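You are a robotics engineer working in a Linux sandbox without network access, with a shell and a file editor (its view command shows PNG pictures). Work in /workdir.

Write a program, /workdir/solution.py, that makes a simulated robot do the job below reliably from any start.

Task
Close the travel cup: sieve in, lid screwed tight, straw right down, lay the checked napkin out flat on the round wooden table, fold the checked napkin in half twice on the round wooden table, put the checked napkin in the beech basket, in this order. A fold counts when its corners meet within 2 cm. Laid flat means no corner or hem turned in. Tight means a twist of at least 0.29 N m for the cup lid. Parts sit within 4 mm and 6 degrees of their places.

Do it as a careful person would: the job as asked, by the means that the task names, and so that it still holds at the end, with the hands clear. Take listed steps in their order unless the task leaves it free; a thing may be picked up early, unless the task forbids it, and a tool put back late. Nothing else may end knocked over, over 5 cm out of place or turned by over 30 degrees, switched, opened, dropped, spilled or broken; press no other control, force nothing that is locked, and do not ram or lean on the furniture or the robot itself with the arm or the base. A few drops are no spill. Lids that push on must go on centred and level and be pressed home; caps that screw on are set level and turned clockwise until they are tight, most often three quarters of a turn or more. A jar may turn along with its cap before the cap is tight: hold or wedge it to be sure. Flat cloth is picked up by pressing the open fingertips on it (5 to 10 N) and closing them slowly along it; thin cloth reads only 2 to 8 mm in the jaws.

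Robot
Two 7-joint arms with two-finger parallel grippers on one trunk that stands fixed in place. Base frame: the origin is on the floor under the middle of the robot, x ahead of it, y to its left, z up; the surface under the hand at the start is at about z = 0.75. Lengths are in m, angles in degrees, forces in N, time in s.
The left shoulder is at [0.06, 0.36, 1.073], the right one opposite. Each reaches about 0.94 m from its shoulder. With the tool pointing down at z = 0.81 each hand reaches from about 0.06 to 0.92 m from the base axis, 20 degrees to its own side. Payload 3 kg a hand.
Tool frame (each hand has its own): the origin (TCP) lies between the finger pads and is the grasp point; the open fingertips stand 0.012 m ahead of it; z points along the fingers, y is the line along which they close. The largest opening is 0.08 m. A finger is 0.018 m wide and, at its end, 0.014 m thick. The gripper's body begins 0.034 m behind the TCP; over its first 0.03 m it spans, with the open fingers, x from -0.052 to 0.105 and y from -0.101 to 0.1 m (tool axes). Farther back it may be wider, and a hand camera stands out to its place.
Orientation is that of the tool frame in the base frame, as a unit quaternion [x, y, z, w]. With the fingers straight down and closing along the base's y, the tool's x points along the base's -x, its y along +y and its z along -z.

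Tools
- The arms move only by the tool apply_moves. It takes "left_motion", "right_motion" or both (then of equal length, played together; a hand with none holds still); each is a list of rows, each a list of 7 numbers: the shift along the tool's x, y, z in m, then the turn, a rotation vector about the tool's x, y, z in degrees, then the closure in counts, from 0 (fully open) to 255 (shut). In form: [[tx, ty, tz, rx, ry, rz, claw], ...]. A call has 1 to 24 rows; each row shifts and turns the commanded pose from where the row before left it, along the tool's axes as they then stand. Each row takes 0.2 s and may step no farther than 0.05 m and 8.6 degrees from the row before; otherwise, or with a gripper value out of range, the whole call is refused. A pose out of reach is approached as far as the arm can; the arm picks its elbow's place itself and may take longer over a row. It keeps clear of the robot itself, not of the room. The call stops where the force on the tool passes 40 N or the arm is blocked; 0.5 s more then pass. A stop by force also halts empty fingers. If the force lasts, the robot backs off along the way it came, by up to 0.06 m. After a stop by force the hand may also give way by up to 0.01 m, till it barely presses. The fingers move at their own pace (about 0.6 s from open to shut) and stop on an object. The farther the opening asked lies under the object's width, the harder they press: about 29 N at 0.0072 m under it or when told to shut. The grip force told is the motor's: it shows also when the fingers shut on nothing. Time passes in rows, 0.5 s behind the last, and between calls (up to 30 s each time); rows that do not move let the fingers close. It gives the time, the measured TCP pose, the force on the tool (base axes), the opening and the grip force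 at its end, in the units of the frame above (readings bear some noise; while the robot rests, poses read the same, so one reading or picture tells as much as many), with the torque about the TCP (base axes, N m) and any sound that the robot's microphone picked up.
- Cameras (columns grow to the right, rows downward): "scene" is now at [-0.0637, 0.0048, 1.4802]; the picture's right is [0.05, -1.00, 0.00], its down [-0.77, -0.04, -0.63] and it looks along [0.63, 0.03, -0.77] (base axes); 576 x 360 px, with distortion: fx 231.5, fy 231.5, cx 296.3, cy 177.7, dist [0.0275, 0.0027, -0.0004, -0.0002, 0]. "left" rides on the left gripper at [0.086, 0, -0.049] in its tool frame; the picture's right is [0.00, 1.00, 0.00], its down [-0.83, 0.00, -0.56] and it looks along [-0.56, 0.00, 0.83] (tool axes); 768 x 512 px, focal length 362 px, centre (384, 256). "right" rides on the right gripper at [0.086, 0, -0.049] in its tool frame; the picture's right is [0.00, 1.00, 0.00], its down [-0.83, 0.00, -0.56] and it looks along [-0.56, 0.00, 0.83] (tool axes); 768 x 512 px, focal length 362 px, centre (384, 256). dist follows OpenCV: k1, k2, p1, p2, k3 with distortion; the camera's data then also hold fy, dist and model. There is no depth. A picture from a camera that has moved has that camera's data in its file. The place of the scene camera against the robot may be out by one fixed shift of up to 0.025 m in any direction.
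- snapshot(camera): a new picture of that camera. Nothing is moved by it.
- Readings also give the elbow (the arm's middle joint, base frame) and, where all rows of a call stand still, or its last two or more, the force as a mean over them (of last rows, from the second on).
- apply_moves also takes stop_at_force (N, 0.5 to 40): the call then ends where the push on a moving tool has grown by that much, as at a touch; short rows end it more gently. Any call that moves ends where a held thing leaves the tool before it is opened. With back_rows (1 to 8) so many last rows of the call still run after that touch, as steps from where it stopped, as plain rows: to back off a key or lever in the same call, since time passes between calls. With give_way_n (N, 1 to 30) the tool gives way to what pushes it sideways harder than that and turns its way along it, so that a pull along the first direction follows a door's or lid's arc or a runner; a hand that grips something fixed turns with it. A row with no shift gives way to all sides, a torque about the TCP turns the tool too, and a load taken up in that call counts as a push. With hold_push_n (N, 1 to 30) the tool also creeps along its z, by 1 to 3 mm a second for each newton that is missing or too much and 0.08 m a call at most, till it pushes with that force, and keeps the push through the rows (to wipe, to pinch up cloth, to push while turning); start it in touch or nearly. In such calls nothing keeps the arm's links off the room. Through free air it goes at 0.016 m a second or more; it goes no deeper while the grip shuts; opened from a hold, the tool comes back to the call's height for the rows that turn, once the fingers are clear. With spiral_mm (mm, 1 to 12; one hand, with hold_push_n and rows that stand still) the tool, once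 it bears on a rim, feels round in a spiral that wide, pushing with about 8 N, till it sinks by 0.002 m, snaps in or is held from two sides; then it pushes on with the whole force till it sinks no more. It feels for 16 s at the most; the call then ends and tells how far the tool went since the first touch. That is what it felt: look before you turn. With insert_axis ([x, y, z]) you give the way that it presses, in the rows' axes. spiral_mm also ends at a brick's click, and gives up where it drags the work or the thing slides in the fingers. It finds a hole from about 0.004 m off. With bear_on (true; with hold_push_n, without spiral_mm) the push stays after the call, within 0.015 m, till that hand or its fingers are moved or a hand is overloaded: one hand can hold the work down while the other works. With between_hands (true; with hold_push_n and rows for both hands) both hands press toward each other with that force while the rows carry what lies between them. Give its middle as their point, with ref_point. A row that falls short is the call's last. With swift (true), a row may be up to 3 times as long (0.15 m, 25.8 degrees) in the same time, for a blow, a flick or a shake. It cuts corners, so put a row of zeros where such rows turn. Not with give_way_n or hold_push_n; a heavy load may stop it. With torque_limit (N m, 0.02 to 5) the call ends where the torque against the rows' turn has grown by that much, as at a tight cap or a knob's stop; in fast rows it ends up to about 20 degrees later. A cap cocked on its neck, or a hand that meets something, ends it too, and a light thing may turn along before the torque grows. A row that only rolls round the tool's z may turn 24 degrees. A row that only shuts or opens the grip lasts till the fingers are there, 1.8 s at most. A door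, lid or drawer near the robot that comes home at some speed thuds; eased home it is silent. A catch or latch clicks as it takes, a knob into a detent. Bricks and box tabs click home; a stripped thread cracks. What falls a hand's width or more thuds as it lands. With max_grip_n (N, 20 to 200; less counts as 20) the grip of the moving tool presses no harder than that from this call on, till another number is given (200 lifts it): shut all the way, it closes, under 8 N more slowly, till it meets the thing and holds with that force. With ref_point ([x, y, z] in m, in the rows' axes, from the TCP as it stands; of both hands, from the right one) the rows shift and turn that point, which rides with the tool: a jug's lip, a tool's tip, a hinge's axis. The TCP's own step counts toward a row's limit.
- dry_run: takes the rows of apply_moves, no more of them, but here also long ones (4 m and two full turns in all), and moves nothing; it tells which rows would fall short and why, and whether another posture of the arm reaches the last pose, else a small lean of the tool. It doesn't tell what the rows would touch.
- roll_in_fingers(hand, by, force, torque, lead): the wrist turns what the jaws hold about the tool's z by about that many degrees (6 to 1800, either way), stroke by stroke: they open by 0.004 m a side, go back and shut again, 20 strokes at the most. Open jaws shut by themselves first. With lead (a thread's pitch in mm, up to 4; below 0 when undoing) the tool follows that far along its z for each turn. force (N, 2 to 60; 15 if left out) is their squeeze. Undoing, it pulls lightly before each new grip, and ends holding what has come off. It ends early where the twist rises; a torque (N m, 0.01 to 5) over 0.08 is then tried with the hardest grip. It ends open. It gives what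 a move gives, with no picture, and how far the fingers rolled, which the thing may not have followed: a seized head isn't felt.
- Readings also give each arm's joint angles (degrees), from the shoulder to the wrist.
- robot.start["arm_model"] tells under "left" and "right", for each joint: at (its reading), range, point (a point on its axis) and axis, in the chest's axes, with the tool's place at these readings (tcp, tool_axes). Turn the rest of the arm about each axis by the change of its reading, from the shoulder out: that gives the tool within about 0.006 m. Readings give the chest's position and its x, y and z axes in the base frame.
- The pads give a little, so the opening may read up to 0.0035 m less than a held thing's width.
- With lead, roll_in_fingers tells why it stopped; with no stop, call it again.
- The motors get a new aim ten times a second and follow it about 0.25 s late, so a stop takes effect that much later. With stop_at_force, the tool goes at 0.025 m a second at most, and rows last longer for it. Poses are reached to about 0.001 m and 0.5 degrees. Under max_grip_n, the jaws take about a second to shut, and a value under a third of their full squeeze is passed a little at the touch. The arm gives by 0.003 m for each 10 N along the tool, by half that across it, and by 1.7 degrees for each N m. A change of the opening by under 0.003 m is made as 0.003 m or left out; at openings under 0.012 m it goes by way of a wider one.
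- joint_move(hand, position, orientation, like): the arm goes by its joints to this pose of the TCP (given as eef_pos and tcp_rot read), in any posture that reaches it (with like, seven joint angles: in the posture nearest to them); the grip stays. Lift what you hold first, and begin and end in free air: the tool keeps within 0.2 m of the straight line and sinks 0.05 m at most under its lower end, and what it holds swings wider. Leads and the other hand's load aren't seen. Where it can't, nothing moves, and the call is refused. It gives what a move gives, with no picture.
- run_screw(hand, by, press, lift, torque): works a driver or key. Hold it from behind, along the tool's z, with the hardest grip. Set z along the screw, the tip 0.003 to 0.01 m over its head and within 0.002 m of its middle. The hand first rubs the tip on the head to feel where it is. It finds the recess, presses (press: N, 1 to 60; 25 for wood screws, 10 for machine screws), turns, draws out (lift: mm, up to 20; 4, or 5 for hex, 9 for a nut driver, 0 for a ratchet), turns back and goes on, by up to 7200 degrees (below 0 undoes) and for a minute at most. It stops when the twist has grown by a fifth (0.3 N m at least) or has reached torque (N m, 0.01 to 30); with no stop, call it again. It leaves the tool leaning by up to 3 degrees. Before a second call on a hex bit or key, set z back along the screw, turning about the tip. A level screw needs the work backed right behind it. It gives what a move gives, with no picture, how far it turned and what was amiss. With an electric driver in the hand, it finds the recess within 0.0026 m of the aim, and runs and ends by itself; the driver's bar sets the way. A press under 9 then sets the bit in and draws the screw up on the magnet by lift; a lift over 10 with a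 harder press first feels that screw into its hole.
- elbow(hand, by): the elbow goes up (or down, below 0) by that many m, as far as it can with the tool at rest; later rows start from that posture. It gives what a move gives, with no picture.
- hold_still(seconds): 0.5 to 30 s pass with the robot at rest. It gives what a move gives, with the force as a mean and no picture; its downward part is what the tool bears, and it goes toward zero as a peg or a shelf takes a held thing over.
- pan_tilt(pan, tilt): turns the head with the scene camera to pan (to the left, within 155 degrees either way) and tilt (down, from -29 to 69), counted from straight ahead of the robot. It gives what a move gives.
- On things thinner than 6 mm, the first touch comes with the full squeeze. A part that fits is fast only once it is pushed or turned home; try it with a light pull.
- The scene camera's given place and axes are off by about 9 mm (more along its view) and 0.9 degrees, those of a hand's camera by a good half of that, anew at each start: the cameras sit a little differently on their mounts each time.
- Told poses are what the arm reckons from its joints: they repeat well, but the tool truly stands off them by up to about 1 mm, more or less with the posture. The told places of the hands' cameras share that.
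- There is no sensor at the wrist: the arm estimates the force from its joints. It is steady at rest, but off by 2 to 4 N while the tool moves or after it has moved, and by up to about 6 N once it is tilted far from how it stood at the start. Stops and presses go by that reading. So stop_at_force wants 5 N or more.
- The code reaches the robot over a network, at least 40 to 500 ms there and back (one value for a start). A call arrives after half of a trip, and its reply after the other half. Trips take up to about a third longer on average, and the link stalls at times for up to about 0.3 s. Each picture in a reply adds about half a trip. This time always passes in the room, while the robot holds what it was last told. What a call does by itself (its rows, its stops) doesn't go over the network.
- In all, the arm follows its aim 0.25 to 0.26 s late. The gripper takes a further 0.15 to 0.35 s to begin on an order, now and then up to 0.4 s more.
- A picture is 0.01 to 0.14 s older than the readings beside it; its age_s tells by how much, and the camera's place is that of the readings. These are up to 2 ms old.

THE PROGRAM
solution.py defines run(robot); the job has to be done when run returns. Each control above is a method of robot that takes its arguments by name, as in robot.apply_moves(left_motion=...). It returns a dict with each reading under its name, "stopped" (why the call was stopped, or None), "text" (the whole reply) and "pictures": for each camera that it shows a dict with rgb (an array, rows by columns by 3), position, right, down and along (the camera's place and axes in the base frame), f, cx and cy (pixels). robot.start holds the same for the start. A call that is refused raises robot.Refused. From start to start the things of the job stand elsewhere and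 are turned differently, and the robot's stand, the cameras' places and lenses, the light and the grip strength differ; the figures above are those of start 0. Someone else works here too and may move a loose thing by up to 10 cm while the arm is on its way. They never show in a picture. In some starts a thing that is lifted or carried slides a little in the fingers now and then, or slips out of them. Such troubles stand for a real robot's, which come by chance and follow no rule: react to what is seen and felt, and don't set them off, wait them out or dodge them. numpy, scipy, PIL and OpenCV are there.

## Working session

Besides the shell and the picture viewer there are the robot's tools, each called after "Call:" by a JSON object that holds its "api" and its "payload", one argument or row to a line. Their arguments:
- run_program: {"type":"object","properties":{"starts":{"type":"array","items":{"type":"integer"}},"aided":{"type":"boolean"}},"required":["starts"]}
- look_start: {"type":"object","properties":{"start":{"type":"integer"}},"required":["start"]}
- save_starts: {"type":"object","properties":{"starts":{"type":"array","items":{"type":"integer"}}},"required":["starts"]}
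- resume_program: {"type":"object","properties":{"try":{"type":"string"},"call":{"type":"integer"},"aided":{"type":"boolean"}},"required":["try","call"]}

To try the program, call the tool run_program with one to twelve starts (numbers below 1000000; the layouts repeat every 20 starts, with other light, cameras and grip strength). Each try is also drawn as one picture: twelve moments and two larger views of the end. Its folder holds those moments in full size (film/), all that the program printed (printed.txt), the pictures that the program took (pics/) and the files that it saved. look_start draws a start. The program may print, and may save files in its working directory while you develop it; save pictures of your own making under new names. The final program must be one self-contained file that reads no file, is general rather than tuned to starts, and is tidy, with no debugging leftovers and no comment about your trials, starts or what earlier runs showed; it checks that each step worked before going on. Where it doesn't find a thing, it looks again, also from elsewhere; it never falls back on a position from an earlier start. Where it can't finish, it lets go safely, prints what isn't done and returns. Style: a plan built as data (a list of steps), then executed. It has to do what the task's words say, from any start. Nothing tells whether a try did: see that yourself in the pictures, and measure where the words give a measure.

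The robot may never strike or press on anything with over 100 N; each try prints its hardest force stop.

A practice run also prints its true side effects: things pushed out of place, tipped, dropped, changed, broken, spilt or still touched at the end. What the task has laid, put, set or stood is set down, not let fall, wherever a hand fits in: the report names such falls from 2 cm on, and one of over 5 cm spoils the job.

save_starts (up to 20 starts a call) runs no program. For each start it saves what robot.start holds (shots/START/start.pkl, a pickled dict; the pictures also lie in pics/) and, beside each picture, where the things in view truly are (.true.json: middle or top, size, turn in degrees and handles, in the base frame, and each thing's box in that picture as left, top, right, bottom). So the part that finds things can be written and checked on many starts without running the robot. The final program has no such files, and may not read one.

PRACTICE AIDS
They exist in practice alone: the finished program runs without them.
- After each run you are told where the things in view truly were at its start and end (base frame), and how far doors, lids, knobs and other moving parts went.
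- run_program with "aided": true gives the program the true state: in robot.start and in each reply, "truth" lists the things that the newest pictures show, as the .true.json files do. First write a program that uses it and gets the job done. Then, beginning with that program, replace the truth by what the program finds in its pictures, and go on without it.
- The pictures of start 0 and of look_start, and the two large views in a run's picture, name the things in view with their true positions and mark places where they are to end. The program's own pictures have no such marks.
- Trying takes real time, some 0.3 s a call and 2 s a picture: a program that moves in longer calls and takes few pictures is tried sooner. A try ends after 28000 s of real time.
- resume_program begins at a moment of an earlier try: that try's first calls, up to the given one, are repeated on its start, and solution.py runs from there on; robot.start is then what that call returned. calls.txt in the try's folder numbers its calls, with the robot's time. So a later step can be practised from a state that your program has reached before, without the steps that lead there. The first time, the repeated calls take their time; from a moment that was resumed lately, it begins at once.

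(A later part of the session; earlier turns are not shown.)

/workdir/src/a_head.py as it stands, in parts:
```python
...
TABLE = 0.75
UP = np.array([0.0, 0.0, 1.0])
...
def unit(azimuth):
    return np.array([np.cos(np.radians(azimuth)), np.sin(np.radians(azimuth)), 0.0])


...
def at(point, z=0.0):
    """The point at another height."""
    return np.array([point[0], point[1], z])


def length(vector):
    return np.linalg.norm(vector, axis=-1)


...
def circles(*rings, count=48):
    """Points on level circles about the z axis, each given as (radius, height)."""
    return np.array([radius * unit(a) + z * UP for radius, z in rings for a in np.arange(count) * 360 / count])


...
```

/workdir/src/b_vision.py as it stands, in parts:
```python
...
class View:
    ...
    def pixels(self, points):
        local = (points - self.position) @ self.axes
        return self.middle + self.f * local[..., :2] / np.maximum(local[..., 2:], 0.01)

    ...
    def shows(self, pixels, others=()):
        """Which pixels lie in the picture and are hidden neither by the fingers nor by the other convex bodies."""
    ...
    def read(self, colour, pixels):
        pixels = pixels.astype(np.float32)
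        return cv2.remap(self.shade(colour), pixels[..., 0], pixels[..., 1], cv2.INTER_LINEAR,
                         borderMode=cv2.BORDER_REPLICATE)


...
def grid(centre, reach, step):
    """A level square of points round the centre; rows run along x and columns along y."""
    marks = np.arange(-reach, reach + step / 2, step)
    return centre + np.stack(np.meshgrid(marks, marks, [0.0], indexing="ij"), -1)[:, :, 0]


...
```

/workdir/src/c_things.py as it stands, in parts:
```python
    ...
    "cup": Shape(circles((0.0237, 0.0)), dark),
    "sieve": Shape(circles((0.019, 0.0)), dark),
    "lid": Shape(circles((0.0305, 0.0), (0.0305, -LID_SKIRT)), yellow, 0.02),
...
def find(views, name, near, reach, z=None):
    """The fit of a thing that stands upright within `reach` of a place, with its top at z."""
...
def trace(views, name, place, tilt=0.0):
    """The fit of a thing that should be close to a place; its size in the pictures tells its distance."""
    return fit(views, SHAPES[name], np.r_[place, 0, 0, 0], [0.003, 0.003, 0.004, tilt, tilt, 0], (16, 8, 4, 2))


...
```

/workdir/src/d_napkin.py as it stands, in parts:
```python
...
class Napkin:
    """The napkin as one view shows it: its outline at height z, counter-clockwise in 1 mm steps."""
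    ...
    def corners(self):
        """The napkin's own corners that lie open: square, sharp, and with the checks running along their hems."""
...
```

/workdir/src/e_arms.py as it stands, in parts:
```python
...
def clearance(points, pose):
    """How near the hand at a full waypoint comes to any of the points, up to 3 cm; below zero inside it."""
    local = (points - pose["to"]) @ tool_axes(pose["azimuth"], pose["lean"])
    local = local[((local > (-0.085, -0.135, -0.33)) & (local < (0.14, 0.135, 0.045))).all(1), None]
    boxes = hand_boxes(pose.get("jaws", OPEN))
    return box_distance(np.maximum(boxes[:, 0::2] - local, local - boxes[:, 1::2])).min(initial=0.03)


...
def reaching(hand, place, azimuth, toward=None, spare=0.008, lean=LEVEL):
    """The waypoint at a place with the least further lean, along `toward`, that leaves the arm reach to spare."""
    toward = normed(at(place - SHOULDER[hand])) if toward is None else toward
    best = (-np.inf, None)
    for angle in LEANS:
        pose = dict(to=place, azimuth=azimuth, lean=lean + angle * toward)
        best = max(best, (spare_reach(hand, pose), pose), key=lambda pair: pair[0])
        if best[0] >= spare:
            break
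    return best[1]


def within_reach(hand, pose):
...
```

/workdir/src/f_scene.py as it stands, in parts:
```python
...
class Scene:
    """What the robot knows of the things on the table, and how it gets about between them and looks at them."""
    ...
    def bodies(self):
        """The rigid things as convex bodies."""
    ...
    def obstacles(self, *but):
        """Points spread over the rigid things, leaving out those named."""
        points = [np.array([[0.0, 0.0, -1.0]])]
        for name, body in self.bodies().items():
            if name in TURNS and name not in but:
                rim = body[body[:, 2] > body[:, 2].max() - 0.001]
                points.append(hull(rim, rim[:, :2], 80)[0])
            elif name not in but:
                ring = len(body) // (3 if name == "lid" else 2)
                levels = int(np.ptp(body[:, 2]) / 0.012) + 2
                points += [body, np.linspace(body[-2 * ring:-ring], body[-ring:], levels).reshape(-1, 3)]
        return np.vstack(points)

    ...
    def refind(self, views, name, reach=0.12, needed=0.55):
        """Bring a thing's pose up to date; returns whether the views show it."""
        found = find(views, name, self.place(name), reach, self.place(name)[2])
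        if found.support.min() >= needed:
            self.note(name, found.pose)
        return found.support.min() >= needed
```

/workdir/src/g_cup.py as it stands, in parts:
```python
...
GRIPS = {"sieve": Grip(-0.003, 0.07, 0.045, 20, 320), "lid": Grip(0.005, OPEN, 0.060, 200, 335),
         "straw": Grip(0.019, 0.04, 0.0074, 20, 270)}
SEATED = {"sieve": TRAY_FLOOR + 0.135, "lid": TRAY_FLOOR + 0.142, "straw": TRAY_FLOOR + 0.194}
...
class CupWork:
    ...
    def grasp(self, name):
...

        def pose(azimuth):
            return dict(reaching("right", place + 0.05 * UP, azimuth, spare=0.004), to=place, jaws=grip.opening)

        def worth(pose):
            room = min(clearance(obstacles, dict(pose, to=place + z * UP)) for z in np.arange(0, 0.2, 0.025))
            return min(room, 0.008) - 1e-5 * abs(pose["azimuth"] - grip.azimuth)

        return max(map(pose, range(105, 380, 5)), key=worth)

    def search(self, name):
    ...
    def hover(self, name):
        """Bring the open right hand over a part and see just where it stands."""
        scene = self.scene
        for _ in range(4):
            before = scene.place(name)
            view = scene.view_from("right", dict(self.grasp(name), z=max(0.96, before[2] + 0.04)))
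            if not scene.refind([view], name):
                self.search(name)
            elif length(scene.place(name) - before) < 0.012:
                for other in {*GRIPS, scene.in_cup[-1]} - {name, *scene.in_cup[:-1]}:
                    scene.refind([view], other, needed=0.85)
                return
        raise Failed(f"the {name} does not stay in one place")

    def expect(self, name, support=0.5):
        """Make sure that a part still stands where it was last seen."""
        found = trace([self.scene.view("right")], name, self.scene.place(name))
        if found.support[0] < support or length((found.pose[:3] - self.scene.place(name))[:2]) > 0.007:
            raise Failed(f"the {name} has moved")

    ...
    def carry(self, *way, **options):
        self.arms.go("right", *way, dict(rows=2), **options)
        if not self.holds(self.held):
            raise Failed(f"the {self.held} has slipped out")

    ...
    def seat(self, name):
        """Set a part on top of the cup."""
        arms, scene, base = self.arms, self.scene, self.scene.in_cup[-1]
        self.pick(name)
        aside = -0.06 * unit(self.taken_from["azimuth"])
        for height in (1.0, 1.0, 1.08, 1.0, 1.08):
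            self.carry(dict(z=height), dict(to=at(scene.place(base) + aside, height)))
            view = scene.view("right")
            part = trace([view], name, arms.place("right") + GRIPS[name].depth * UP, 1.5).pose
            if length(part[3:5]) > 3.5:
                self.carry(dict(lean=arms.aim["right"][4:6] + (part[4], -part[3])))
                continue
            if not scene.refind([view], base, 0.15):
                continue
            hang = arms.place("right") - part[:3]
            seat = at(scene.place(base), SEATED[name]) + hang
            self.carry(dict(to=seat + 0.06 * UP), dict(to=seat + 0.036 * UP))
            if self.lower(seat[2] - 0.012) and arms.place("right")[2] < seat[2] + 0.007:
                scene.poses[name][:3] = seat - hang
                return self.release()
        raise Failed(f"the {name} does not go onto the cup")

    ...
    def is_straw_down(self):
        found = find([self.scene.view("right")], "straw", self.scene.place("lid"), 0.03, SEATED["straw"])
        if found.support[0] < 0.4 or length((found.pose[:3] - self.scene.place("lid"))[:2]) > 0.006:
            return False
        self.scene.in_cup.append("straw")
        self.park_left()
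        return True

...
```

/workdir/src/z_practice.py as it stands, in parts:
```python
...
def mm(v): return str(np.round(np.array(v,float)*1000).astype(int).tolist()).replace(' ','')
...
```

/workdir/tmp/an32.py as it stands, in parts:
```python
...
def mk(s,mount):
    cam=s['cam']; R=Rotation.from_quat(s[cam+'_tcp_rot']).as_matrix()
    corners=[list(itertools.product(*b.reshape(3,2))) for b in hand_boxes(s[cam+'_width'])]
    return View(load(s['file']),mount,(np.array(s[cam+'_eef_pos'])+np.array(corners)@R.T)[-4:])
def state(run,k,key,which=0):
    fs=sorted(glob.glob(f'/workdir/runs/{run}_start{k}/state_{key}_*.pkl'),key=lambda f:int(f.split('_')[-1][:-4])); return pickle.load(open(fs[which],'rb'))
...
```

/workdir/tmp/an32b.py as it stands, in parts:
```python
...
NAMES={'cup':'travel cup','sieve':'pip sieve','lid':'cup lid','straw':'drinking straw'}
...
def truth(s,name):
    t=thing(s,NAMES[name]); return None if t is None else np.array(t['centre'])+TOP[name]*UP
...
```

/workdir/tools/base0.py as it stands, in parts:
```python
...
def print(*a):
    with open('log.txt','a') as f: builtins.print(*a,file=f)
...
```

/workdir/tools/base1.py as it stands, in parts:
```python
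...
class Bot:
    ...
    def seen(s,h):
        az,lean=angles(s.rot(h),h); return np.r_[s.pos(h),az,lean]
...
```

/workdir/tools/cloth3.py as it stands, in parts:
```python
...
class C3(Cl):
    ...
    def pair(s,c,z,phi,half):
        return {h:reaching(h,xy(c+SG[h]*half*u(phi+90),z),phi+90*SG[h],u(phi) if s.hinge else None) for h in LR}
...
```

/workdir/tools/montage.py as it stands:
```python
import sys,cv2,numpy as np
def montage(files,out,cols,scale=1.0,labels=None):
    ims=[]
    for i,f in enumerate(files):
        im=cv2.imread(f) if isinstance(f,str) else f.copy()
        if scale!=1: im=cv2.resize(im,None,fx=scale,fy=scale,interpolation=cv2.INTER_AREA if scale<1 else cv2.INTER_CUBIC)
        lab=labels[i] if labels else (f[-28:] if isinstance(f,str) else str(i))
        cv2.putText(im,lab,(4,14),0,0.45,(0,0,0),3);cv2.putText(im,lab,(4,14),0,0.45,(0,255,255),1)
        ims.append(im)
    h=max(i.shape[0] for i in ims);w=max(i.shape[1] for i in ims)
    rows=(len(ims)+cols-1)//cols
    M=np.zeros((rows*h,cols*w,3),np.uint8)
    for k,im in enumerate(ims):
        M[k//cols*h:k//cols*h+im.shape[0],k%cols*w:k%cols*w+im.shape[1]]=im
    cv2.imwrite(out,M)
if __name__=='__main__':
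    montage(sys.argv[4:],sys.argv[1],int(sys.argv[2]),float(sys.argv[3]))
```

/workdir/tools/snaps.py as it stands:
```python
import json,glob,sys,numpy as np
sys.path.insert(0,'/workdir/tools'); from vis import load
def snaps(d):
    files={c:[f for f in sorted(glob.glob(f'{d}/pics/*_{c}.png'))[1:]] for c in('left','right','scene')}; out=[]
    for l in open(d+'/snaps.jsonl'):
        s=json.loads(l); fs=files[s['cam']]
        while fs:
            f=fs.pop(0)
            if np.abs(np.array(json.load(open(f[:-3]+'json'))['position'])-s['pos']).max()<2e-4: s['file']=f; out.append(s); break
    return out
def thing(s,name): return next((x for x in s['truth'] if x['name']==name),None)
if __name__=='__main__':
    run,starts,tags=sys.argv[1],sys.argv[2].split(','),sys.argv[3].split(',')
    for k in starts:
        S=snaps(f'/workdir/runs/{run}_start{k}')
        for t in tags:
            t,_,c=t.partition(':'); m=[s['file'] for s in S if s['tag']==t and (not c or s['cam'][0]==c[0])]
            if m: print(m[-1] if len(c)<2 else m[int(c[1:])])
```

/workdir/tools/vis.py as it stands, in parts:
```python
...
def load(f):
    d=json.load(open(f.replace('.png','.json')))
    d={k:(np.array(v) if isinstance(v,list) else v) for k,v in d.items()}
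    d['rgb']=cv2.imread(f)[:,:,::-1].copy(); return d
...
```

View /workdir/tmp/m.png

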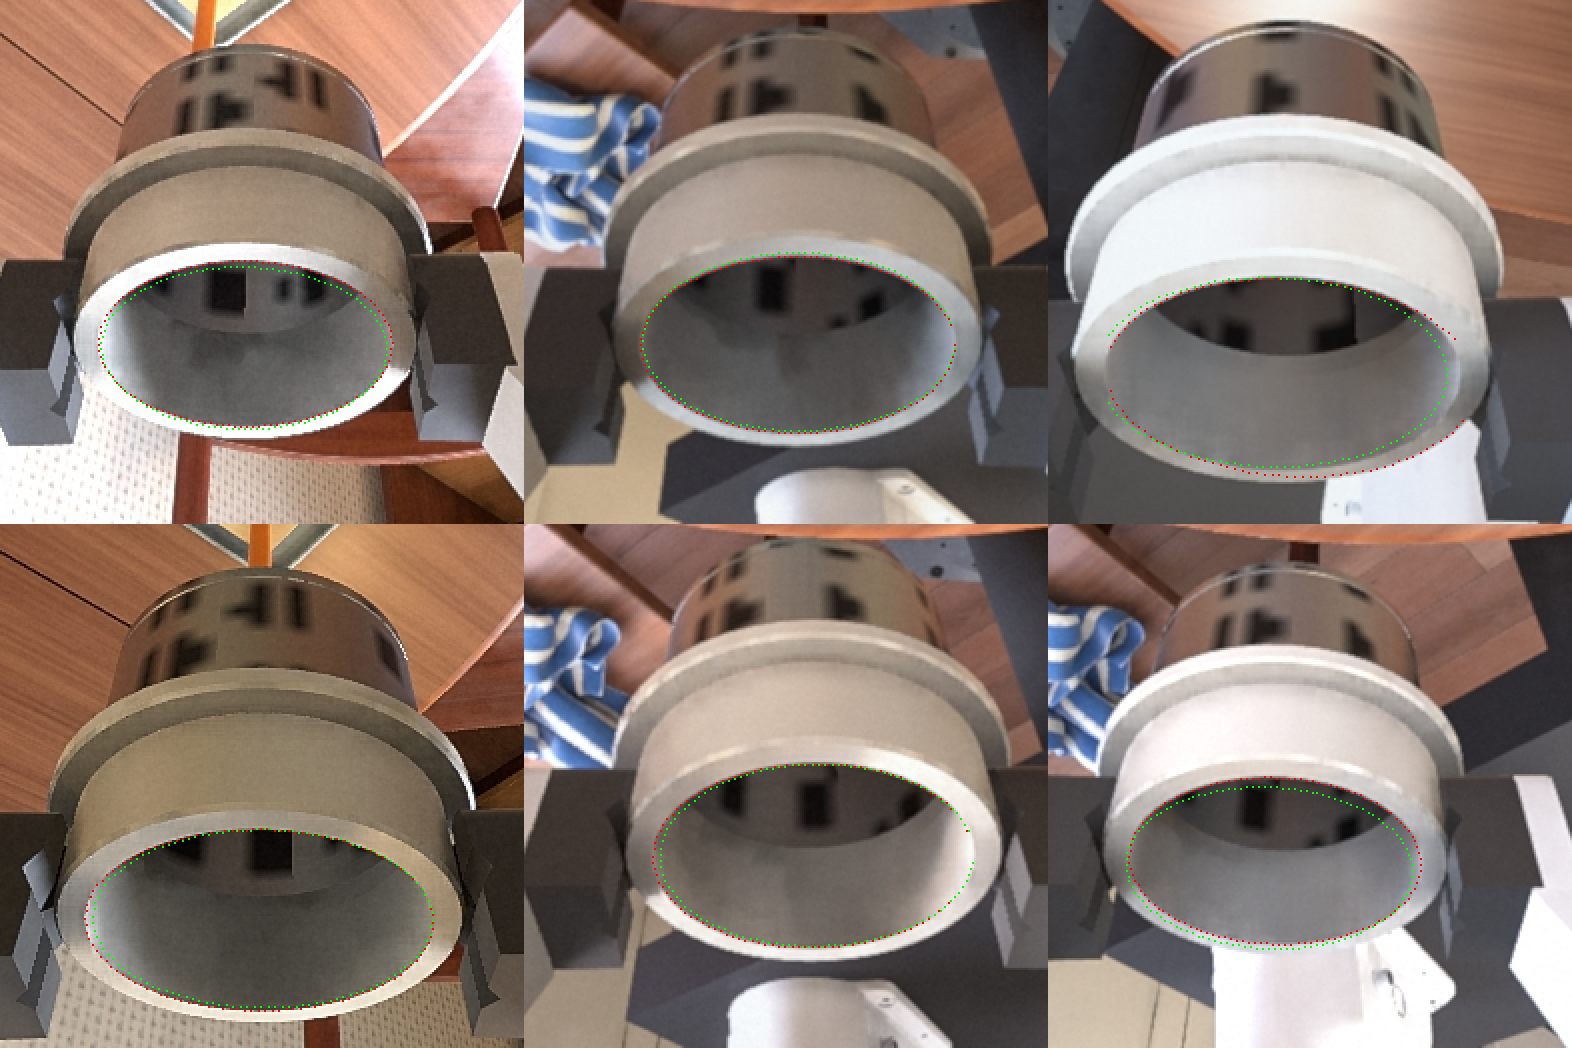

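```bash
cd /workdir; f(){ awk "/STEP $2/{f=1} /STEP $3/{f=0} f" runs/032_start$1/log.txt | grep -v "^ \|^Trace\|^$\|^<run" | sed 's/<_run_code//;s/<_run_module_as_main//;s/straw\[[^]]*\] //;s/stopped in row.*/STOP/' | cut -c1-130; }; f 10 "set the lid" screw | tail -22; echo; f 4 "put the sieve" "set the lid" | head -30; echo; f 9 "put the sieve" "lay the" | head -34
```

```text
#49 PIC right expect<pick<seat cup[611,-141,814] sieve[611,-140,869] lid[611,-54,774]
#50 t86 pick<seat r[612,-55,779] F[0,-1,3] T0.08 w0.0603 g33 
#51 t87 pick<seat r[613,-54,824] F[-2,-1,0] T0.11 w0.0603 g33 
#52 t90 seat r[575,-95,1000] F[-2,1,1] T0.01 w0.0603 g33 
#53 PIC right seat cup[611,-141,814] sieve[611,-140,869] lid[573,-94,995]
#54 t92 seat r[612,-141,926] F[0,1,0] T-0.01 w0.0603 g33 
#55 t94 lower<seat r[613,-141,899] F[0,1,2] T0.1 w0.0603 g33 STOP
#56 t96 seat r[574,-95,1000] F[0,0,1] T-0.03 w0.0603 g33 
#57 PIC right seat cup[611,-141,814] sieve[611,-140,869] lid[573,-94,995]
#58 t98 seat r[613,-140,925] F[-1,0,2] T0.03 w0.0603 g34 
#59 t100 lower<seat r[614,-140,899] F[-1,1,3] T0.21 w0.0603 g33 STOP
#60 t102 seat r[574,-95,1080] F[0,0,1] T-0.11 w0.0603 g33 
#61 PIC right seat cup[612,-140,814] sieve[612,-139,869] lid[573,-94,1075]
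#62 t104 seat r[613,-140,926] F[-1,0,0] T0.06 w0.0603 g33 
#63 t106 lower<seat r[614,-140,899] F[0,1,2] T0.05 w0.0603 g33 STOP
#64 t108 seat r[574,-94,1000] F[-1,0,0] T0.05 w0.0603 g33 
#65 PIC right seat cup[612,-140,814] sieve[612,-139,869] lid[573,-93,995]
#66 t110 seat r[614,-140,926] F[-1,0,2] T0.12 w0.0603 g33 
#67 t112 lower<seat r[614,-140,891] F[0,0,3] T-0.02 w0.0603 g33 STOP
#68 t114 release<seat r[614,-140,891] F[0,0,3] T-0.02 w0.0801 g0 
#69 t115 release<seat r[614,-140,970] F[-1,0,0] T0.0 w0.0801 g0 
#70 PIC right is_seated cup[613,-139,814] sieve[613,-138,869] lid[613,-139,886]

STEP put the sieve in 28
#29 t72 travel<hover<pick r[709,-143,960] F[0,0,1] T0.0 w0.07 g0 
#30 PIC right hover<pick<seat cup[611,-141,814] sieve[708,-143,773] lid[611,-54,774]
#31 t75 travel<pick<seat r[709,-143,818] F[-1,0,0] T0.02 w0.07 g0 
#32 PIC right expect<pick<seat cup[611,-141,814] sieve[708,-143,773] lid[611,-54,774]
#33 t78 pick<seat r[709,-144,796] F[0,0,0] T0.05 w0.07 g0 
#34 PIC right expect<pick<seat cup[611,-141,814] sieve[708,-143,773] lid[611,-54,774]
#35 t80 pick<seat r[709,-144,796] F[0,0,0] T0.01 w0.0444 g18 
#36 t82 pick<seat r[709,-143,841] F[0,-1,-1] T-0.09 w0.0287 g0 STOP
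SAY Could not put the sieve in: a move was stopped: STOP
#37 t85 let_go r[709,-143,980] F[0,0,-2] T-0.03 w0.0801 g0 
STEP put the sieve in 37
#38 t88 travel<hover<pick r[708,-143,960] F[-1,-1,-1] T0.04 w0.0689 g0 
#39 PIC right hover<pick<seat cup[611,-141,814] sieve[704,-151,773] lid[611,-54,774]
#40 t91 travel<pick<seat r[705,-152,818] F[-1,0,0] T0.02 w0.0689 g0 
#41 PIC right expect<pick<seat cup[611,-141,814] sieve[704,-151,773] lid[611,-54,774]
#42 t94 pick<seat r[705,-152,796] F[0,0,-1] T0.08 w0.0689 g0 
#43 PIC right expect<pick<seat cup[611,-141,814] sieve[704,-151,773] lid[611,-54,774]
#44 t96 pick<seat r[705,-152,796] F[-1,0,0] T0.07 w0.0455 g18 
#45 t98 pick<seat r[705,-152,841] F[0,0,-2] T0.09 w0.0455 g18 
#46 t101 seat r[564,-103,999] F[0,1,-1] T0.04 w0.0455 g18 
#47 PIC right seat cup[611,-141,814] sieve[563,-103,977] lid[611,-54,774]
#48 t104 seat r[611,-138,925] F[0,-1,-1] T-0.01 w0.0451 g18 
#49 t106 lower<seat r[611,-138,915] F[0,0,-1] T0.05 w0.0455 g18 STOP
#50 t108 seat r[566,-101,1001] F[0,0,-1] T-0.09 w0.0455 g18 
#51 PIC right seat cup[611,-141,814] sieve[564,-99,979]t10 lid[611,-54,774]
#52 t110 seat r[566,-101,1001] F[0,0,0] T-0.06 w0.0455 g18 
#53 t112 seat r[566,-101,1080] F[0,-1,-1] T0.08 w0.0455 g18 
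#54 PIC right seat cup[611,-141,814] sieve[566,-102,1058] lid[611,-54,774]
#55 t115 seat r[610,-139,925] F[1,-1,-1] T0.12 w0.0451 g18 

STEP put the sieve in 28
#29 t69 travel<hover<pick r[708,-144,960] F[0,-1,-2] T0.1 w0.0699 g0 
#30 PIC right hover<pick<seat cup[611,-141,814] sieve[708,-143,773] lid[611,-54,774]
#31 t72 travel<pick<seat r[708,-145,818] F[2,-2,1] T0.02 w0.0699 g0 
#32 PIC right expect<pick<seat cup[611,-141,814] sieve[693,-104,773] lid[611,-54,774]
SAY Could not put the sieve in: the sieve has moved
#33 t75 let_go r[708,-144,979] F[0,0,0] T0.08 w0.0799 g0 
STEP put the sieve in 33
#34 t77 travel<hover<pick r[708,-144,960] F[0,-1,-1] T0.01 w0.0699 g0 
#35 PIC right hover<pick<seat cup[611,-141,814] sieve[693,-104,773] lid[611,-54,774]
#36 t82 travel<hover<pick r[692,-105,960] F[0,-1,0] T0.11 w0.0699 g0 
#37 PIC right hover<pick<seat cup[611,-141,814] sieve[693,-104,773] lid[611,-54,774]
#38 t86 travel<pick<seat r[692,-104,817] F[-1,0,0] T0.24 w0.0699 g0 
#39 PIC right expect<pick<seat cup[611,-141,814] sieve[693,-104,773] lid[611,-54,774]
SAY Could not put the sieve in: the sieve has moved
#40 t89 let_go r[692,-105,980] F[0,-2,0] T-0.02 w0.0799 g0 
STEP put the sieve in 40
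#41 t91 travel<hover<pick r[692,-105,960] F[-2,-1,0] T0.05 w0.0699 g0 
#42 PIC right hover<pick<seat cup[611,-141,814] sieve[693,-104,773] lid[611,-54,774]
#43 t97 travel<pick<seat r[692,-104,948] F[0,-1,1] T0.12 w0.0699 g0 
#44 t99 travel<pick<seat r[692,-104,818] F[-1,0,0] T0.16 w0.0699 g0 
#45 PIC right expect<pick<seat cup[611,-141,814] sieve[693,-104,773] straw[715,-54,849]t3 lid[611,-54,774]
#46 t102 pick<seat r[692,-104,796] F[0,-2,1] T0.22 w0.0699 g0 
#47 PIC right expect<pick<seat cup[612,-140,814] sieve[694,-104,773] straw[715,-54,849]t3 lid[612,-53,774]
#48 t105 pick<seat r[692,-104,796] F[-2,-2,-2] T0.16 w0.044 g18 
#49 t107 pick<seat r[692,-104,841] F[1,-2,0] T-0.02 w0.044 g19 
#50 t109 seat r[552,-156,1000] F[2,-1,0] T0.14 w0.044 g19 
#51 PIC right seat cup[612,-140,814] sieve[554,-155,977] straw[716,-53,849]t3 lid[612,-53,774]
#52 t112 seat r[606,-142,923] F[1,0,2] T0.1 w0.044 g19 
#53 t113 lower<seat r[606,-141,915] F[0,0,0] T-0.05 w0.044 g19 STOP
#54 t116 seat r[554,-156,1000] F[0,0,-2] T0.03 w0.0437 g18 
#55 PIC right seat cup[612,-140,814] sieve[554,-156,973]t6 straw[716,-53,849]t3 lid[612,-53,774]
#56 t118 seat r[554,-156,1000] F[0,0,0] T0.11 w0.0437 g17 
#57 t119 seat r[553,-156,1080] F[0,-1,0] T0.02 w0.0437 g18 
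```

```bash
cd /workdir; cat > tools/pics.py <<'E'
import sys,subprocess; sys.path.insert(0,'/workdir/tools')
from snaps import snaps
# pics.py RUN cols scale start:call,call ...
run,cols,scale=sys.argv[1:4]; fs=[]
for a in sys.argv[4:]:
    k,c=a.split(':'); S=snaps(f'/workdir/runs/{run}_start{k}')
    for x in c.split(','):
        if x.isdigit(): fs+=[s['file'] for s in S if s['call']==int(x)]
        else:
            t,_,i=x.partition('@'); m=[s['file'] for s in S if t in s['tag']]
            fs+=m if not i else [m[int(i)]] if -len(m)<=int(i)<len(m) else []
subprocess.run(['python3','/workdir/tools/montage.py','/workdir/tmp/m.png',cols,scale]+fs)
E
python3 tools/pics.py 032 3 0.65 9:37,39,42,45,47 6:62
```

```text
(no output)
```

View /workdir/tmp/m.png

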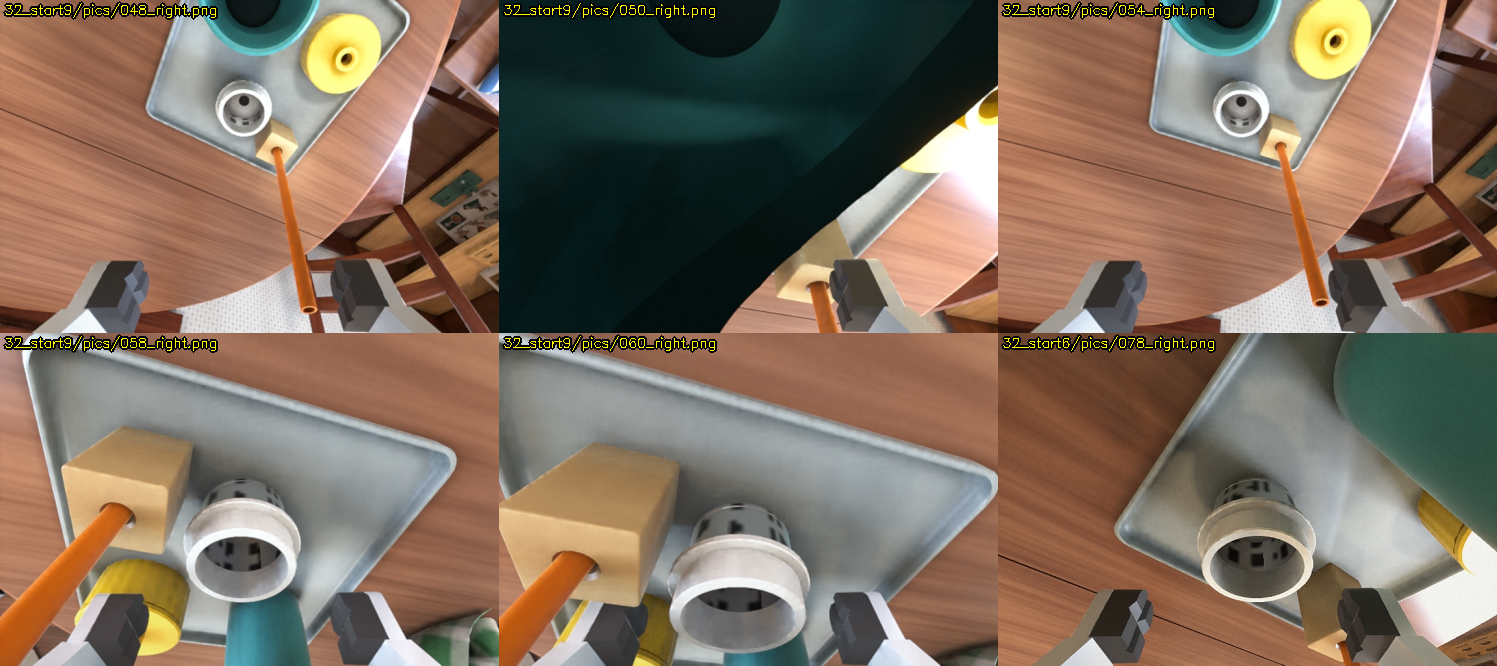

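```bash
cd /workdir; python3 - <<'E'
p='src/f_scene.py'; s=open(p).read()
s=s.replace('''                points += [body, np.linspace(body[-2 * ring:-ring], body[-ring:], levels).reshape(-1, 3)]
''','''                top, bottom = body[-2 * ring:-ring], body[-ring:]
                points += [body, *np.linspace(top, bottom, levels), *np.linspace(top, top.mean(0), 3)]
''')
open(p,'w').write(s)
p='src/c_things.py'; s=open(p).read()
s=s.replace('circles((0.019, 0.0))','circles((0.0193, 0.0))')
open(p,'w').write(s)
p='src/g_cup.py'; s=open(p).read()
s=s.replace('''        def pose(azimuth):
            return dict(reaching("right", place + 0.05 * UP, azimuth, spare=0.004), to=place, jaws=grip.opening)

        def worth(pose):
            room = min(clearance(obstacles, dict(pose, to=place + z * UP)) for z in np.arange(0, 0.2, 0.025))
            return min(room, 0.008) - 1e-5 * abs(pose["azimuth"] - grip.azimuth)

        return max(map(pose, range(105, 380, 5)), key=worth)
''','''        best = (-np.inf, None)
        for lean, azimuth in itertools.product((0, -12, 12), range(105, 380, 5)):
            pose = reaching("right", place + 0.05 * UP, azimuth, spare=0.004, lean=lean * unit(azimuth))
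            pose.update(to=place, jaws=grip.opening)
            room = min(clearance(obstacles, dict(pose, to=place + z * UP)) for z in np.arange(0, 0.2, 0.025))
            worth = min(room, 0.008) - 1e-5 * abs(azimuth - grip.azimuth) - 3e-4 * abs(lean)
            best = max(best, (worth, pose), key=lambda pair: pair[0])
        return best[1]
''')
s=s.replace('''                for other in {*GRIPS, scene.in_cup[-1]} - {name, *scene.in_cup[:-1]}:
                    scene.refind([view], other, needed=0.85)
''','''                for other in {"sieve", "lid", scene.in_cup[-1]} - {name, *scene.in_cup[:-1]}:
                    scene.refind([view], other, needed=0.85)
''')
s=s.replace('''    def expect(self, name, support=0.5):
        """Make sure that a part still stands where it was last seen."""
        found = trace([self.scene.view("right")], name, self.scene.place(name))
        if found.support[0] < support or length((found.pose[:3] - self.scene.place(name))[:2]) > 0.007:
''','''    def expect(self, name):
        """Make sure that a part still stands where it was last seen."""
        view, place = self.scene.view("right"), self.scene.place(name)
        if name == "straw" and not view.shows(view.pixels(place)):
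            found = trace([view], "straw shaft", place)
        else:
            found = find([view], name, place, 0.01, place[2])
        if found.support[0] < 0.5 or length((found.pose[:3] - place)[:2]) > 0.006:
''')
s=s.replace('''        for height in (1.0, 1.0, 1.08, 1.0, 1.08):
            self.carry(dict(z=height), dict(to=at(scene.place(base) + aside, height)))
            view = scene.view("right")
            part = trace([view], name, arms.place("right") + GRIPS[name].depth * UP, 1.5).pose
            if length(part[3:5]) > 3.5:
                self.carry(dict(lean=arms.aim["right"][4:6] + (part[4], -part[3])))
                continue
            if not scene.refind([view], base, 0.15):
                continue
            hang = arms.place("right") - part[:3]
            seat = at(scene.place(base), SEATED[name]) + hang
''','''        height, touches = 1.0, 0
        for _ in range(6):
            self.carry(dict(z=height), dict(to=at(scene.place(base) + aside, height)))
            view = scene.view("right")
            part, support = trace([view], name, arms.place("right") + GRIPS[name].depth * UP, 1.5)
            if support[0] < 0.55:
                break
            if length(part[3:5]) > 3.5:
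                self.carry(dict(lean=arms.aim["right"][4:6] + (part[4], -part[3])))
                continue
            if not scene.refind([view], base, 0.15):
                height = 1.1
                continue
            hang = arms.place("right") - part[:3] + 0.0012 * (touches > 0) * unit(120 * touches)
            seat, height, touches = at(scene.place(base), SEATED[name]) + hang, 1.0, touches + 1
''')
s=s.replace('''        if found.support[0] < 0.4 or length((found.pose[:3] - self.scene.place("lid"))[:2]) > 0.006:''','''        if found.support[0] < 0.6 or length((found.pose[:3] - self.scene.place("lid"))[:2]) > 0.005:''')
open(p,'w').write(s)
E
python3 tmp/an32c.py | grep -i "held\|expect\|is_seat"; cat > tmp/an32d.py <<'E'
import sys; sys.path.insert(0,"/workdir/tmp")
from an32b import *
M=pickle.load(open('/workdir/tmp/mounts32.pkl','rb')); R={}
for k in K21:
    S=snaps(f'/workdir/runs/032_start{k}'); line=f'{k}'
    for s in S:
        if s['cam']!='right' or not s['tag'].startswith('seat'): continue
        v=mk(s,M[k,'right']); name='sieve' if s['right_width']<.05 else 'lid'; base='cup' if name=='sieve' else 'sieve'
        T,B=truth(s,name),truth(s,base)
        if T is None or B is None: continue
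        f=trace([v],name,np.array(s['right_eef_pos'])+GRIPS[name].depth*UP,1.5); b=find([v],base,B,.05,B[2])
        line+=f" {name[0]}{mm((f.pose[:3]-T)-(b.pose[:3]-B))}t{thing(s,NAMES[name])['tilt']}/{length(f.pose[3:5]):.0f}s{f.support[0]:.1f}"
    print(line[:260])
E
python3 tmp/an32d.py
```

```text
('expect', 'lid', np.False_) 24 err med/90/max [ 1.  22.9 58.2] z 0.0 sup [0.01 0.14 0.75] worst [ 0. 68.] [ 0. 39.]
('expect', 'lid', np.True_) 52 err med/90/max [1.2 1.7 2.6] z 0.0 sup [0.56 0.78 0.91] worst [ 2. 66.] [ 8. 66.]
('expect', 'sieve', np.False_) 34 err med/90/max [ 1.   1.6 11.4] z 0.0 sup [0.15 0.82 1.  ] worst [ 9. 39.] [ 9. 39.]
('held', 'lid') 13 err med/90/max [1.5 1.8 2.3] z 0.5 sup [0.85 0.89 0.93] worst [10. 65.] [ 5. 53.]
('held', 'sieve') 22 err med/90/max [1.1 1.5 3.5] z 0.2 sup [0.54 0.77 0.81] worst [ 9. 65.] [ 9. 65.]
('is_seated', 'lid', np.False_) 10 err med/90/max [1.2 1.9 2. ] z 0.0 sup [0.61 0.7  0.75] worst [ 2. 43.] [ 0. 79.]
('is_seated', 'lid', np.True_) 10 err med/90/max [1.1 1.7 1.7] z 0.0 sup [0.78 0.8  0.86] worst [ 3. 58.] [ 8. 58.]
('is_seated', 'sieve', np.True_) 10 err med/90/max [0.9 1.4 2. ] z 0.0 sup [0.88 0.99 1.  ] worst [ 2. 43.] [ 4. 59.]
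0 s[-0.6,-0.3,0.4]t0/1s0.8 s[-1.3,-1.4,-0.7]t7/7s0.8 s[0.1,0.3,-0.4]t0/0s0.8 s[0.1,-0.1,0.0]t1/1s0.8 s[-0.3,0.8,-3.8]t15/10s0.6 s[-1.2,-0.5,-0.7]t0/0s0.8 l[-0.1,0.3,0.5]t0/1s0.9
1 s[0.3,0.3,-1.3]t0/0s0.8 l[-0.2,-0.1,-0.5]t0/0s0.9
2 s[-0.3,-0.5,-0.2]t0/0s0.8 l[0.8,-0.2,0.9]t0/1s0.9
3 s[0.3,0.0,-0.1]t0/0s0.8 l[0.1,-0.8,0.2]t0/1s1.0
4 s[0.2,-1.7,0.4]t0/0s0.8 s[1.0,-4.1,-0.3]t10/10s0.9 s[-1.0,-0.6,0.3]t0/0s0.8 l[-0.2,0.1,1.4]t0/1s1.0
5 s[1.0,-0.2,-0.0]t0/1s0.8 l[0.3,0.5,0.8]t0/1s0.9
6 s[0.9,-0.2,0.3]t0/0s0.8 s[4.0,-1.9,-0.3]t12/12s0.8 s[0.4,-0.5,0.0]t1/1s0.8 s[3.7,-2.5,-0.7]t13/13s0.8 s[1.8,-3.4,-1.0]t13/13s0.8 s[-0.4,-0.2,0.5]t0/0s0.8 s[-1.2,-0.0,0.0]t1/1s0.8 s[-1.1,-0.4,-0.1]t1/1s0.9 s[-1.3,-0.2,-0.3]t2/2s0.8 s[-2.0,-1.3,-0.4]t6/6s0.9
8 s[0.9,-0.8,1.2]t0/0s0.8 l[0.4,-0.2,1.6]t0/0s0.9
9 s[2.9,-0.1,2.0]t0/2s0.8 s[-7.2,-2.4,0.2]t6/6s0.4 s[2.7,-1.1,1.8]t3/0s0.6 s[0.9,-0.3,-0.2]t4/4s0.7 s[3.0,-0.4,3.0]t0/5s0.5
10 s[-0.1,-0.0,-0.4]t0/0s0.9 l[0.7,-0.4,0.5]t0/1s0.9 l[-0.2,-0.9,0.4]t0/1s0.9 l[0.4,-0.2,-0.1]t0/1s0.9 l[0.4,-1.1,0.5]t0/1s0.9
14 s[-0.2,0.3,-0.6]t0/0s0.8 l[1.1,0.5,0.3]t0/2s1.0
15 s[-0.4,0.4,-0.2]t0/0s0.8 l[1.4,0.2,0.4]t0/2s0.9
```

```bash
cd /workdir; python3 tools/pics.py 032 4 0.5 "4:look<flatten" "5:look<flatten" "8:look<flatten" "9:look<flatten" "1:look<flatten"; for k in 4 8 1; do awk "/STEP lay the/{f=1} /STEP fold/{f=0} f" runs/032_start$k/log.txt | grep -v "^ \|^Trace\|^$\|^<run" | sed 's/<_run_code//;s/<_run_module_as_main//;s/stopped in row.*/STOP/' | cut -c1-150 | head -14; done
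```

```text
STEP lay the napkin out flat 144
#145 t292 travel<look<flatten r[604,-364,1089] F[0,2,-2] T0.21 w0.0798 g0 
#146 PIC right look<flatten [[650,-320,752],[642,-410,751],[563,-534,751],[457,-339,752]] 0.32 0.801
#147 t296 travel<land<slide r[465,-360,836] F[1,1,-1] T-0.01 w0.0115 g0 
#148 t297 land<slide<draw_out r[466,-360,766] F[0,0,-1] T0.1 w0.0115 g0 
#149 t299 land<slide<draw_out r[466,-360,764] F[-3,0,11] T-0.07 w0.0115 g0 
#150 t302 slide<draw_out<flatten r[440,-253,764] F[1,-2,8] T0.11 w0.0123 g1 
#151 t303 slide<draw_out<flatten r[439,-253,819] F[0,0,-1] T0.08 w0.0115 g0 
#152 t307 travel<look<flatten r[608,-366,1090] F[-1,2,-2] T0.11 w0.0794 g0 
#153 PIC right look<flatten [[649,-324,751],[647,-406,751],[492,-530,759],[432,-231,752]] 0.43 0.802
SAY Could not lay the napkin out flat: no corner of the napkin lies open
#154 t310 let_go l[419,248,1080] F[-1,0,1] T-0.07 w0.05 g0 r[608,-366,1090] F[-1,2,-2] T0.11 w0.0493 g0 
SAY undone 5 t 310
STEP lay the napkin out flat 196
#197 t430 travel<look<flatten r[606,-366,1092] F[-2,0,1] T-0.07 w0.08 g0 
#198 PIC right look<flatten [[650,-320,752],[642,-410,751],[563,-534,751],[457,-339,752]] 0.32 0.801
#199 t434 travel<land<slide r[466,-363,836] F[-1,-2,-1] T0.0 w0.0122 g0 
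#200 t436 land<slide<draw_out r[466,-363,766] F[1,-1,0] T-0.06 w0.0122 g0 
#201 t437 land<slide<draw_out r[467,-364,764] F[-2,-1,10] T0.0 w0.0122 g0 
#202 t440 slide<draw_out<flatten r[439,-258,764] F[0,-6,8] T-0.05 w0.0124 g0 
#203 t442 slide<draw_out<flatten r[437,-257,819] F[0,1,-1] T0.08 w0.0122 g0 
#204 t445 travel<look<flatten r[603,-364,1090] F[0,0,1] T0.0 w0.08 g0 
#205 PIC right look<flatten [[649,-324,752],[646,-406,751],[500,-531,766],[429,-234,752]] 0.43 0.803
SAY Could not lay the napkin out flat: no corner of the napkin lies open
#206 t448 let_go l[420,299,1081] F[1,-3,1] T0.15 w0.0499 g0 r[603,-365,1090] F[-1,0,2] T0.01 w0.0499 g0 
SAY undone 5 t 448
STEP lay the napkin out flat 131
#132 t238 travel<look<flatten r[606,-365,1090] F[1,1,0] T0.06 w0.0799 g0 
#133 PIC right look<flatten [[650,-320,752],[642,-410,751],[563,-534,751],[457,-339,752]] 0.32 0.801
#134 t242 travel<land<slide r[464,-361,835] F[1,0,1] T0.01 w0.0119 g0 
#135 t243 land<slide<draw_out r[464,-361,766] F[1,0,1] T0.02 w0.0119 g0 
#136 t244 land<slide<draw_out r[465,-361,763] F[1,-1,11] T-0.07 w0.0119 g0 
#137 t247 slide<draw_out<flatten r[436,-255,763] F[1,-1,7] T0.01 w0.0122 g0 
#138 t248 slide<draw_out<flatten r[434,-255,819] F[1,0,0] T-0.03 w0.0119 g0 
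#139 t252 travel<look<flatten r[605,-366,1089] F[0,1,2] T0.1 w0.0799 g0 
#140 PIC right look<flatten [[650,-323,751],[647,-406,751],[492,-531,751],[429,-232,752]] 0.43 0.803
#141 t255 travel<flatten r[529,-565,998] F[0,2,2] T0.14 w0.0799 g0 
#142 t258 travel<land<take_up l[435,-248,836] F[-2,1,-1] T0.03 w0.0403 g0 
#143 t260 land<take_up<scoop l[435,-249,767] F[0,2,-1] T-0.03 w0.0403 g0 
#144 t262 land<take_up<scoop l[436,-248,764] F[-3,5,8] T-0.11 w0.0407 g1 
```

View /workdir/tmp/m.png

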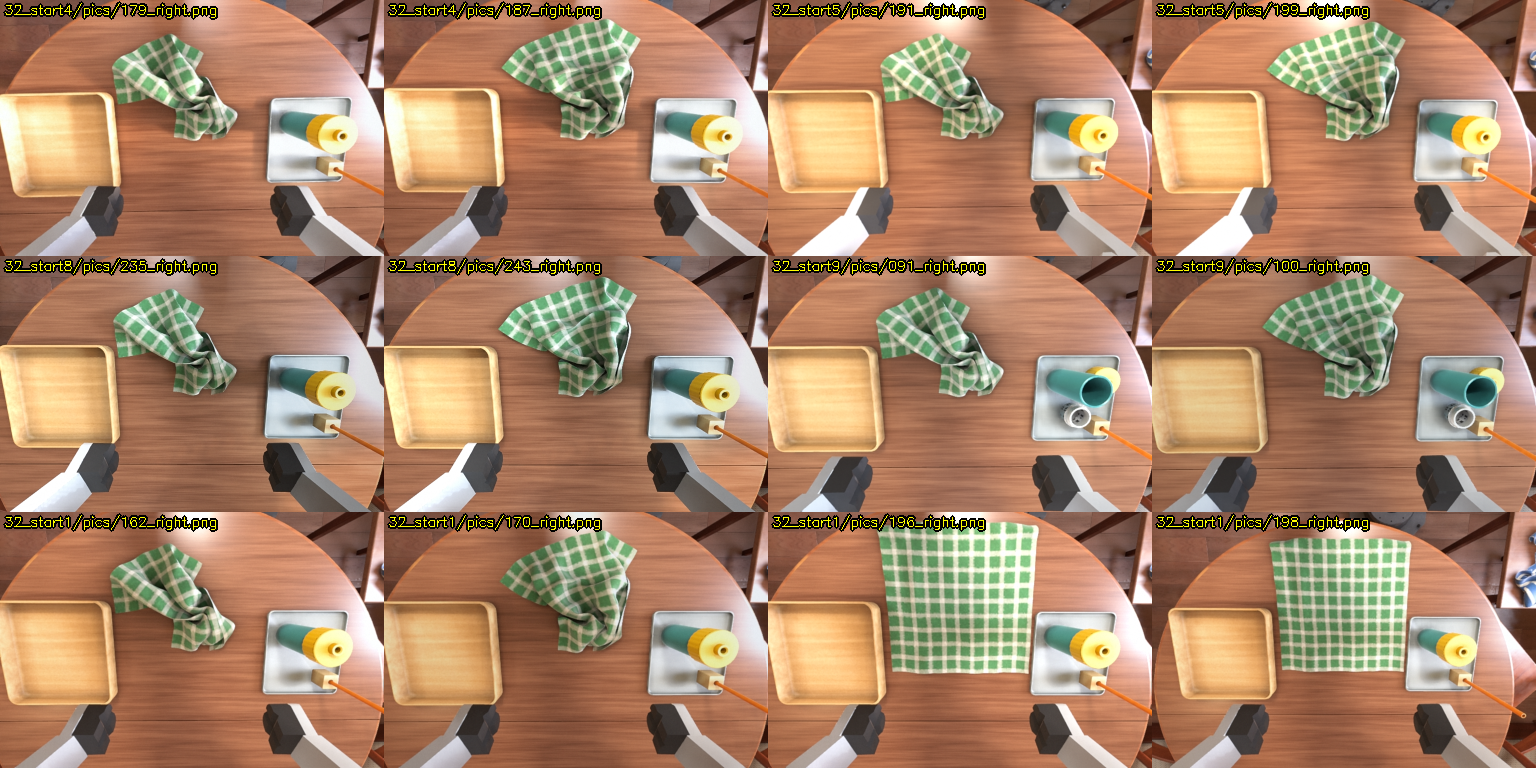

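```bash
cd /workdir; cat > tmp/nc1.py <<'E'
import sys; sys.path.insert(0,"/workdir/tmp")
from an32b import *
M=pickle.load(open('/workdir/tmp/mounts32.pkl','rb')); ims=[]
def nap(k,s,run='032',z=TABLE+.001,M=M,key='flat'):
    sc=Scene(None); sc.__dict__.update(state(run,k,key)['scene']); v=mk(s,M[k,s['cam']] if M else sc.mounts[s['cam']]); t=thing(s,'checked napkin')
    return Napkin(v,np.array(t['centre']),sc.bodies().values(),z),np.array(t['own_corners'])
if __name__=='__main__':
  for k in K21:
    s=[s for s in snaps(f'/workdir/runs/032_start{k}') if s['tag'].startswith('look<flatten')][1]; n,T=nap(k,s)
    print(k,mm(T[2]-org(k),0),[('ABCD'[length(T-c.tip).argmin()],round(1000*length((T-c.tip)[:,:2]).min()),round(c.inward),int(c.white_hems),round(c.doubt,2)) for c in n.corners()[:5]])
    g=grid(at(T[2]+(.01,.03,0),.751),.075,.0004); px=n.view.pixels(g).astype(np.float32); ims.append(cv2.remap(n.view.rgb,px[...,0],px[...,1],cv2.INTER_CUBIC)[:,:,::-1])
  cv2.imwrite('tmp/m.png',np.vstack([np.hstack(ims[i:i+4]) for i in(0,4,8)]))
E
python3 tmp/nc1.py
```

```text
0 [492,-531,751] [('B', 1, 129, 1, np.float64(0.13)), ('D', 3, -76, 1, np.float64(0.2)), ('C', 2, 95, 0, np.float64(0.23)), ('D', 153, -5, 2, np.float64(0.57)), ('C', 147, 38, 2, np.float64(0.57))]
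1 [492,-531,751] [('B', 0, 130, 1, np.float64(0.17)), ('D', 4, -76, 1, np.float64(0.22)), ('C', 1, 97, 0, np.float64(0.22)), ('D', 84, -38, 2, np.float64(0.27)), ('A', 9, 167, 2, np.float64(0.64))]
2 [487,-532,751] [('B', 1, 127, 1, np.float64(0.14)), ('D', 5, -77, 1, np.float64(0.2)), ('C', 2, 96, 0, np.float64(0.27)), ('C', 136, 45, 2, np.float64(0.71)), ('D', 149, -9, 2, np.float64(0.74))]
3 [472,-525,751] [('B', 0, 129, 1, np.float64(0.11)), ('D', 4, -80, 1, np.float64(0.18)), ('C', 2, 89, 0, np.float64(0.22)), ('C', 131, 85, 1, np.float64(0.58)), ('A', 78, -121, 2, np.float64(0.62))]
4 [492,-530,759] [('B', 2, 131, 1, np.float64(0.13)), ('D', 3, -76, 1, np.float64(0.21)), ('C', 7, 94, 0, np.float64(0.33)), ('A', 9, 167, 2, np.float64(0.64))]
5 [492,-529,764] [('B', 1, 130, 1, np.float64(0.16)), ('D', 2, -75, 1, np.float64(0.21)), ('C', 9, 94, 0, np.float64(0.38)), ('C', 134, 69, 1, np.float64(0.38)), ('A', 9, 172, 2, np.float64(0.57))]
6 [501,-531,768] [('B', 1, 130, 1, np.float64(0.13)), ('D', 3, -74, 1, np.float64(0.17)), ('C', 8, 95, 0, np.float64(0.36)), ('A', 10, 167, 2, np.float64(0.5)), ('A', 77, -122, 2, np.float64(0.65))]
8 [500,-531,766] [('B', 2, 130, 1, np.float64(0.1)), ('D', 4, -74, 1, np.float64(0.18)), ('C', 8, 96, 0, np.float64(0.38)), ('A', 11, 171, 2, np.float64(0.55)), ('A', 74, -127, 1, np.float64(0.68))]
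9 [495,-531,762] [('B', 2, 128, 1, np.float64(0.1)), ('D', 3, -75, 1, np.float64(0.21)), ('D', 94, -25, 1, np.float64(0.33)), ('C', 8, 96, 0, np.float64(0.37)), ('D', 128, 34, 2, np.float64(0.56))]
10 [489,-530,751] [('B', 1, 130, 1, np.float64(0.13)), ('D', 3, -76, 1, np.float64(0.21)), ('C', 3, 94, 0, np.float64(0.28)), ('D', 87, -31, 2, np.float64(0.41)), ('A', 8, 167, 2, np.float64(0.49))]
14 [493,-531,760] [('B', 1, 130, 1, np.float64(0.16)), ('D', 4, -76, 1, np.float64(0.19)), ('C', 5, 95, 0, np.float64(0.31)), ('A', 11, 169, 2, np.float64(0.61)), ('C', 153, 49, 2, np.float64(1.02))]
15 [497,-531,762] [('D', 3, -75, 1, np.float64(0.13)), ('B', 1, 130, 1, np.float64(0.14)), ('C', 5, 96, 0, np.float64(0.3)), ('A', 12, 171, 2, np.float64(0.65)), ('C', 128, 84, 1, np.float64(0.79))]
```

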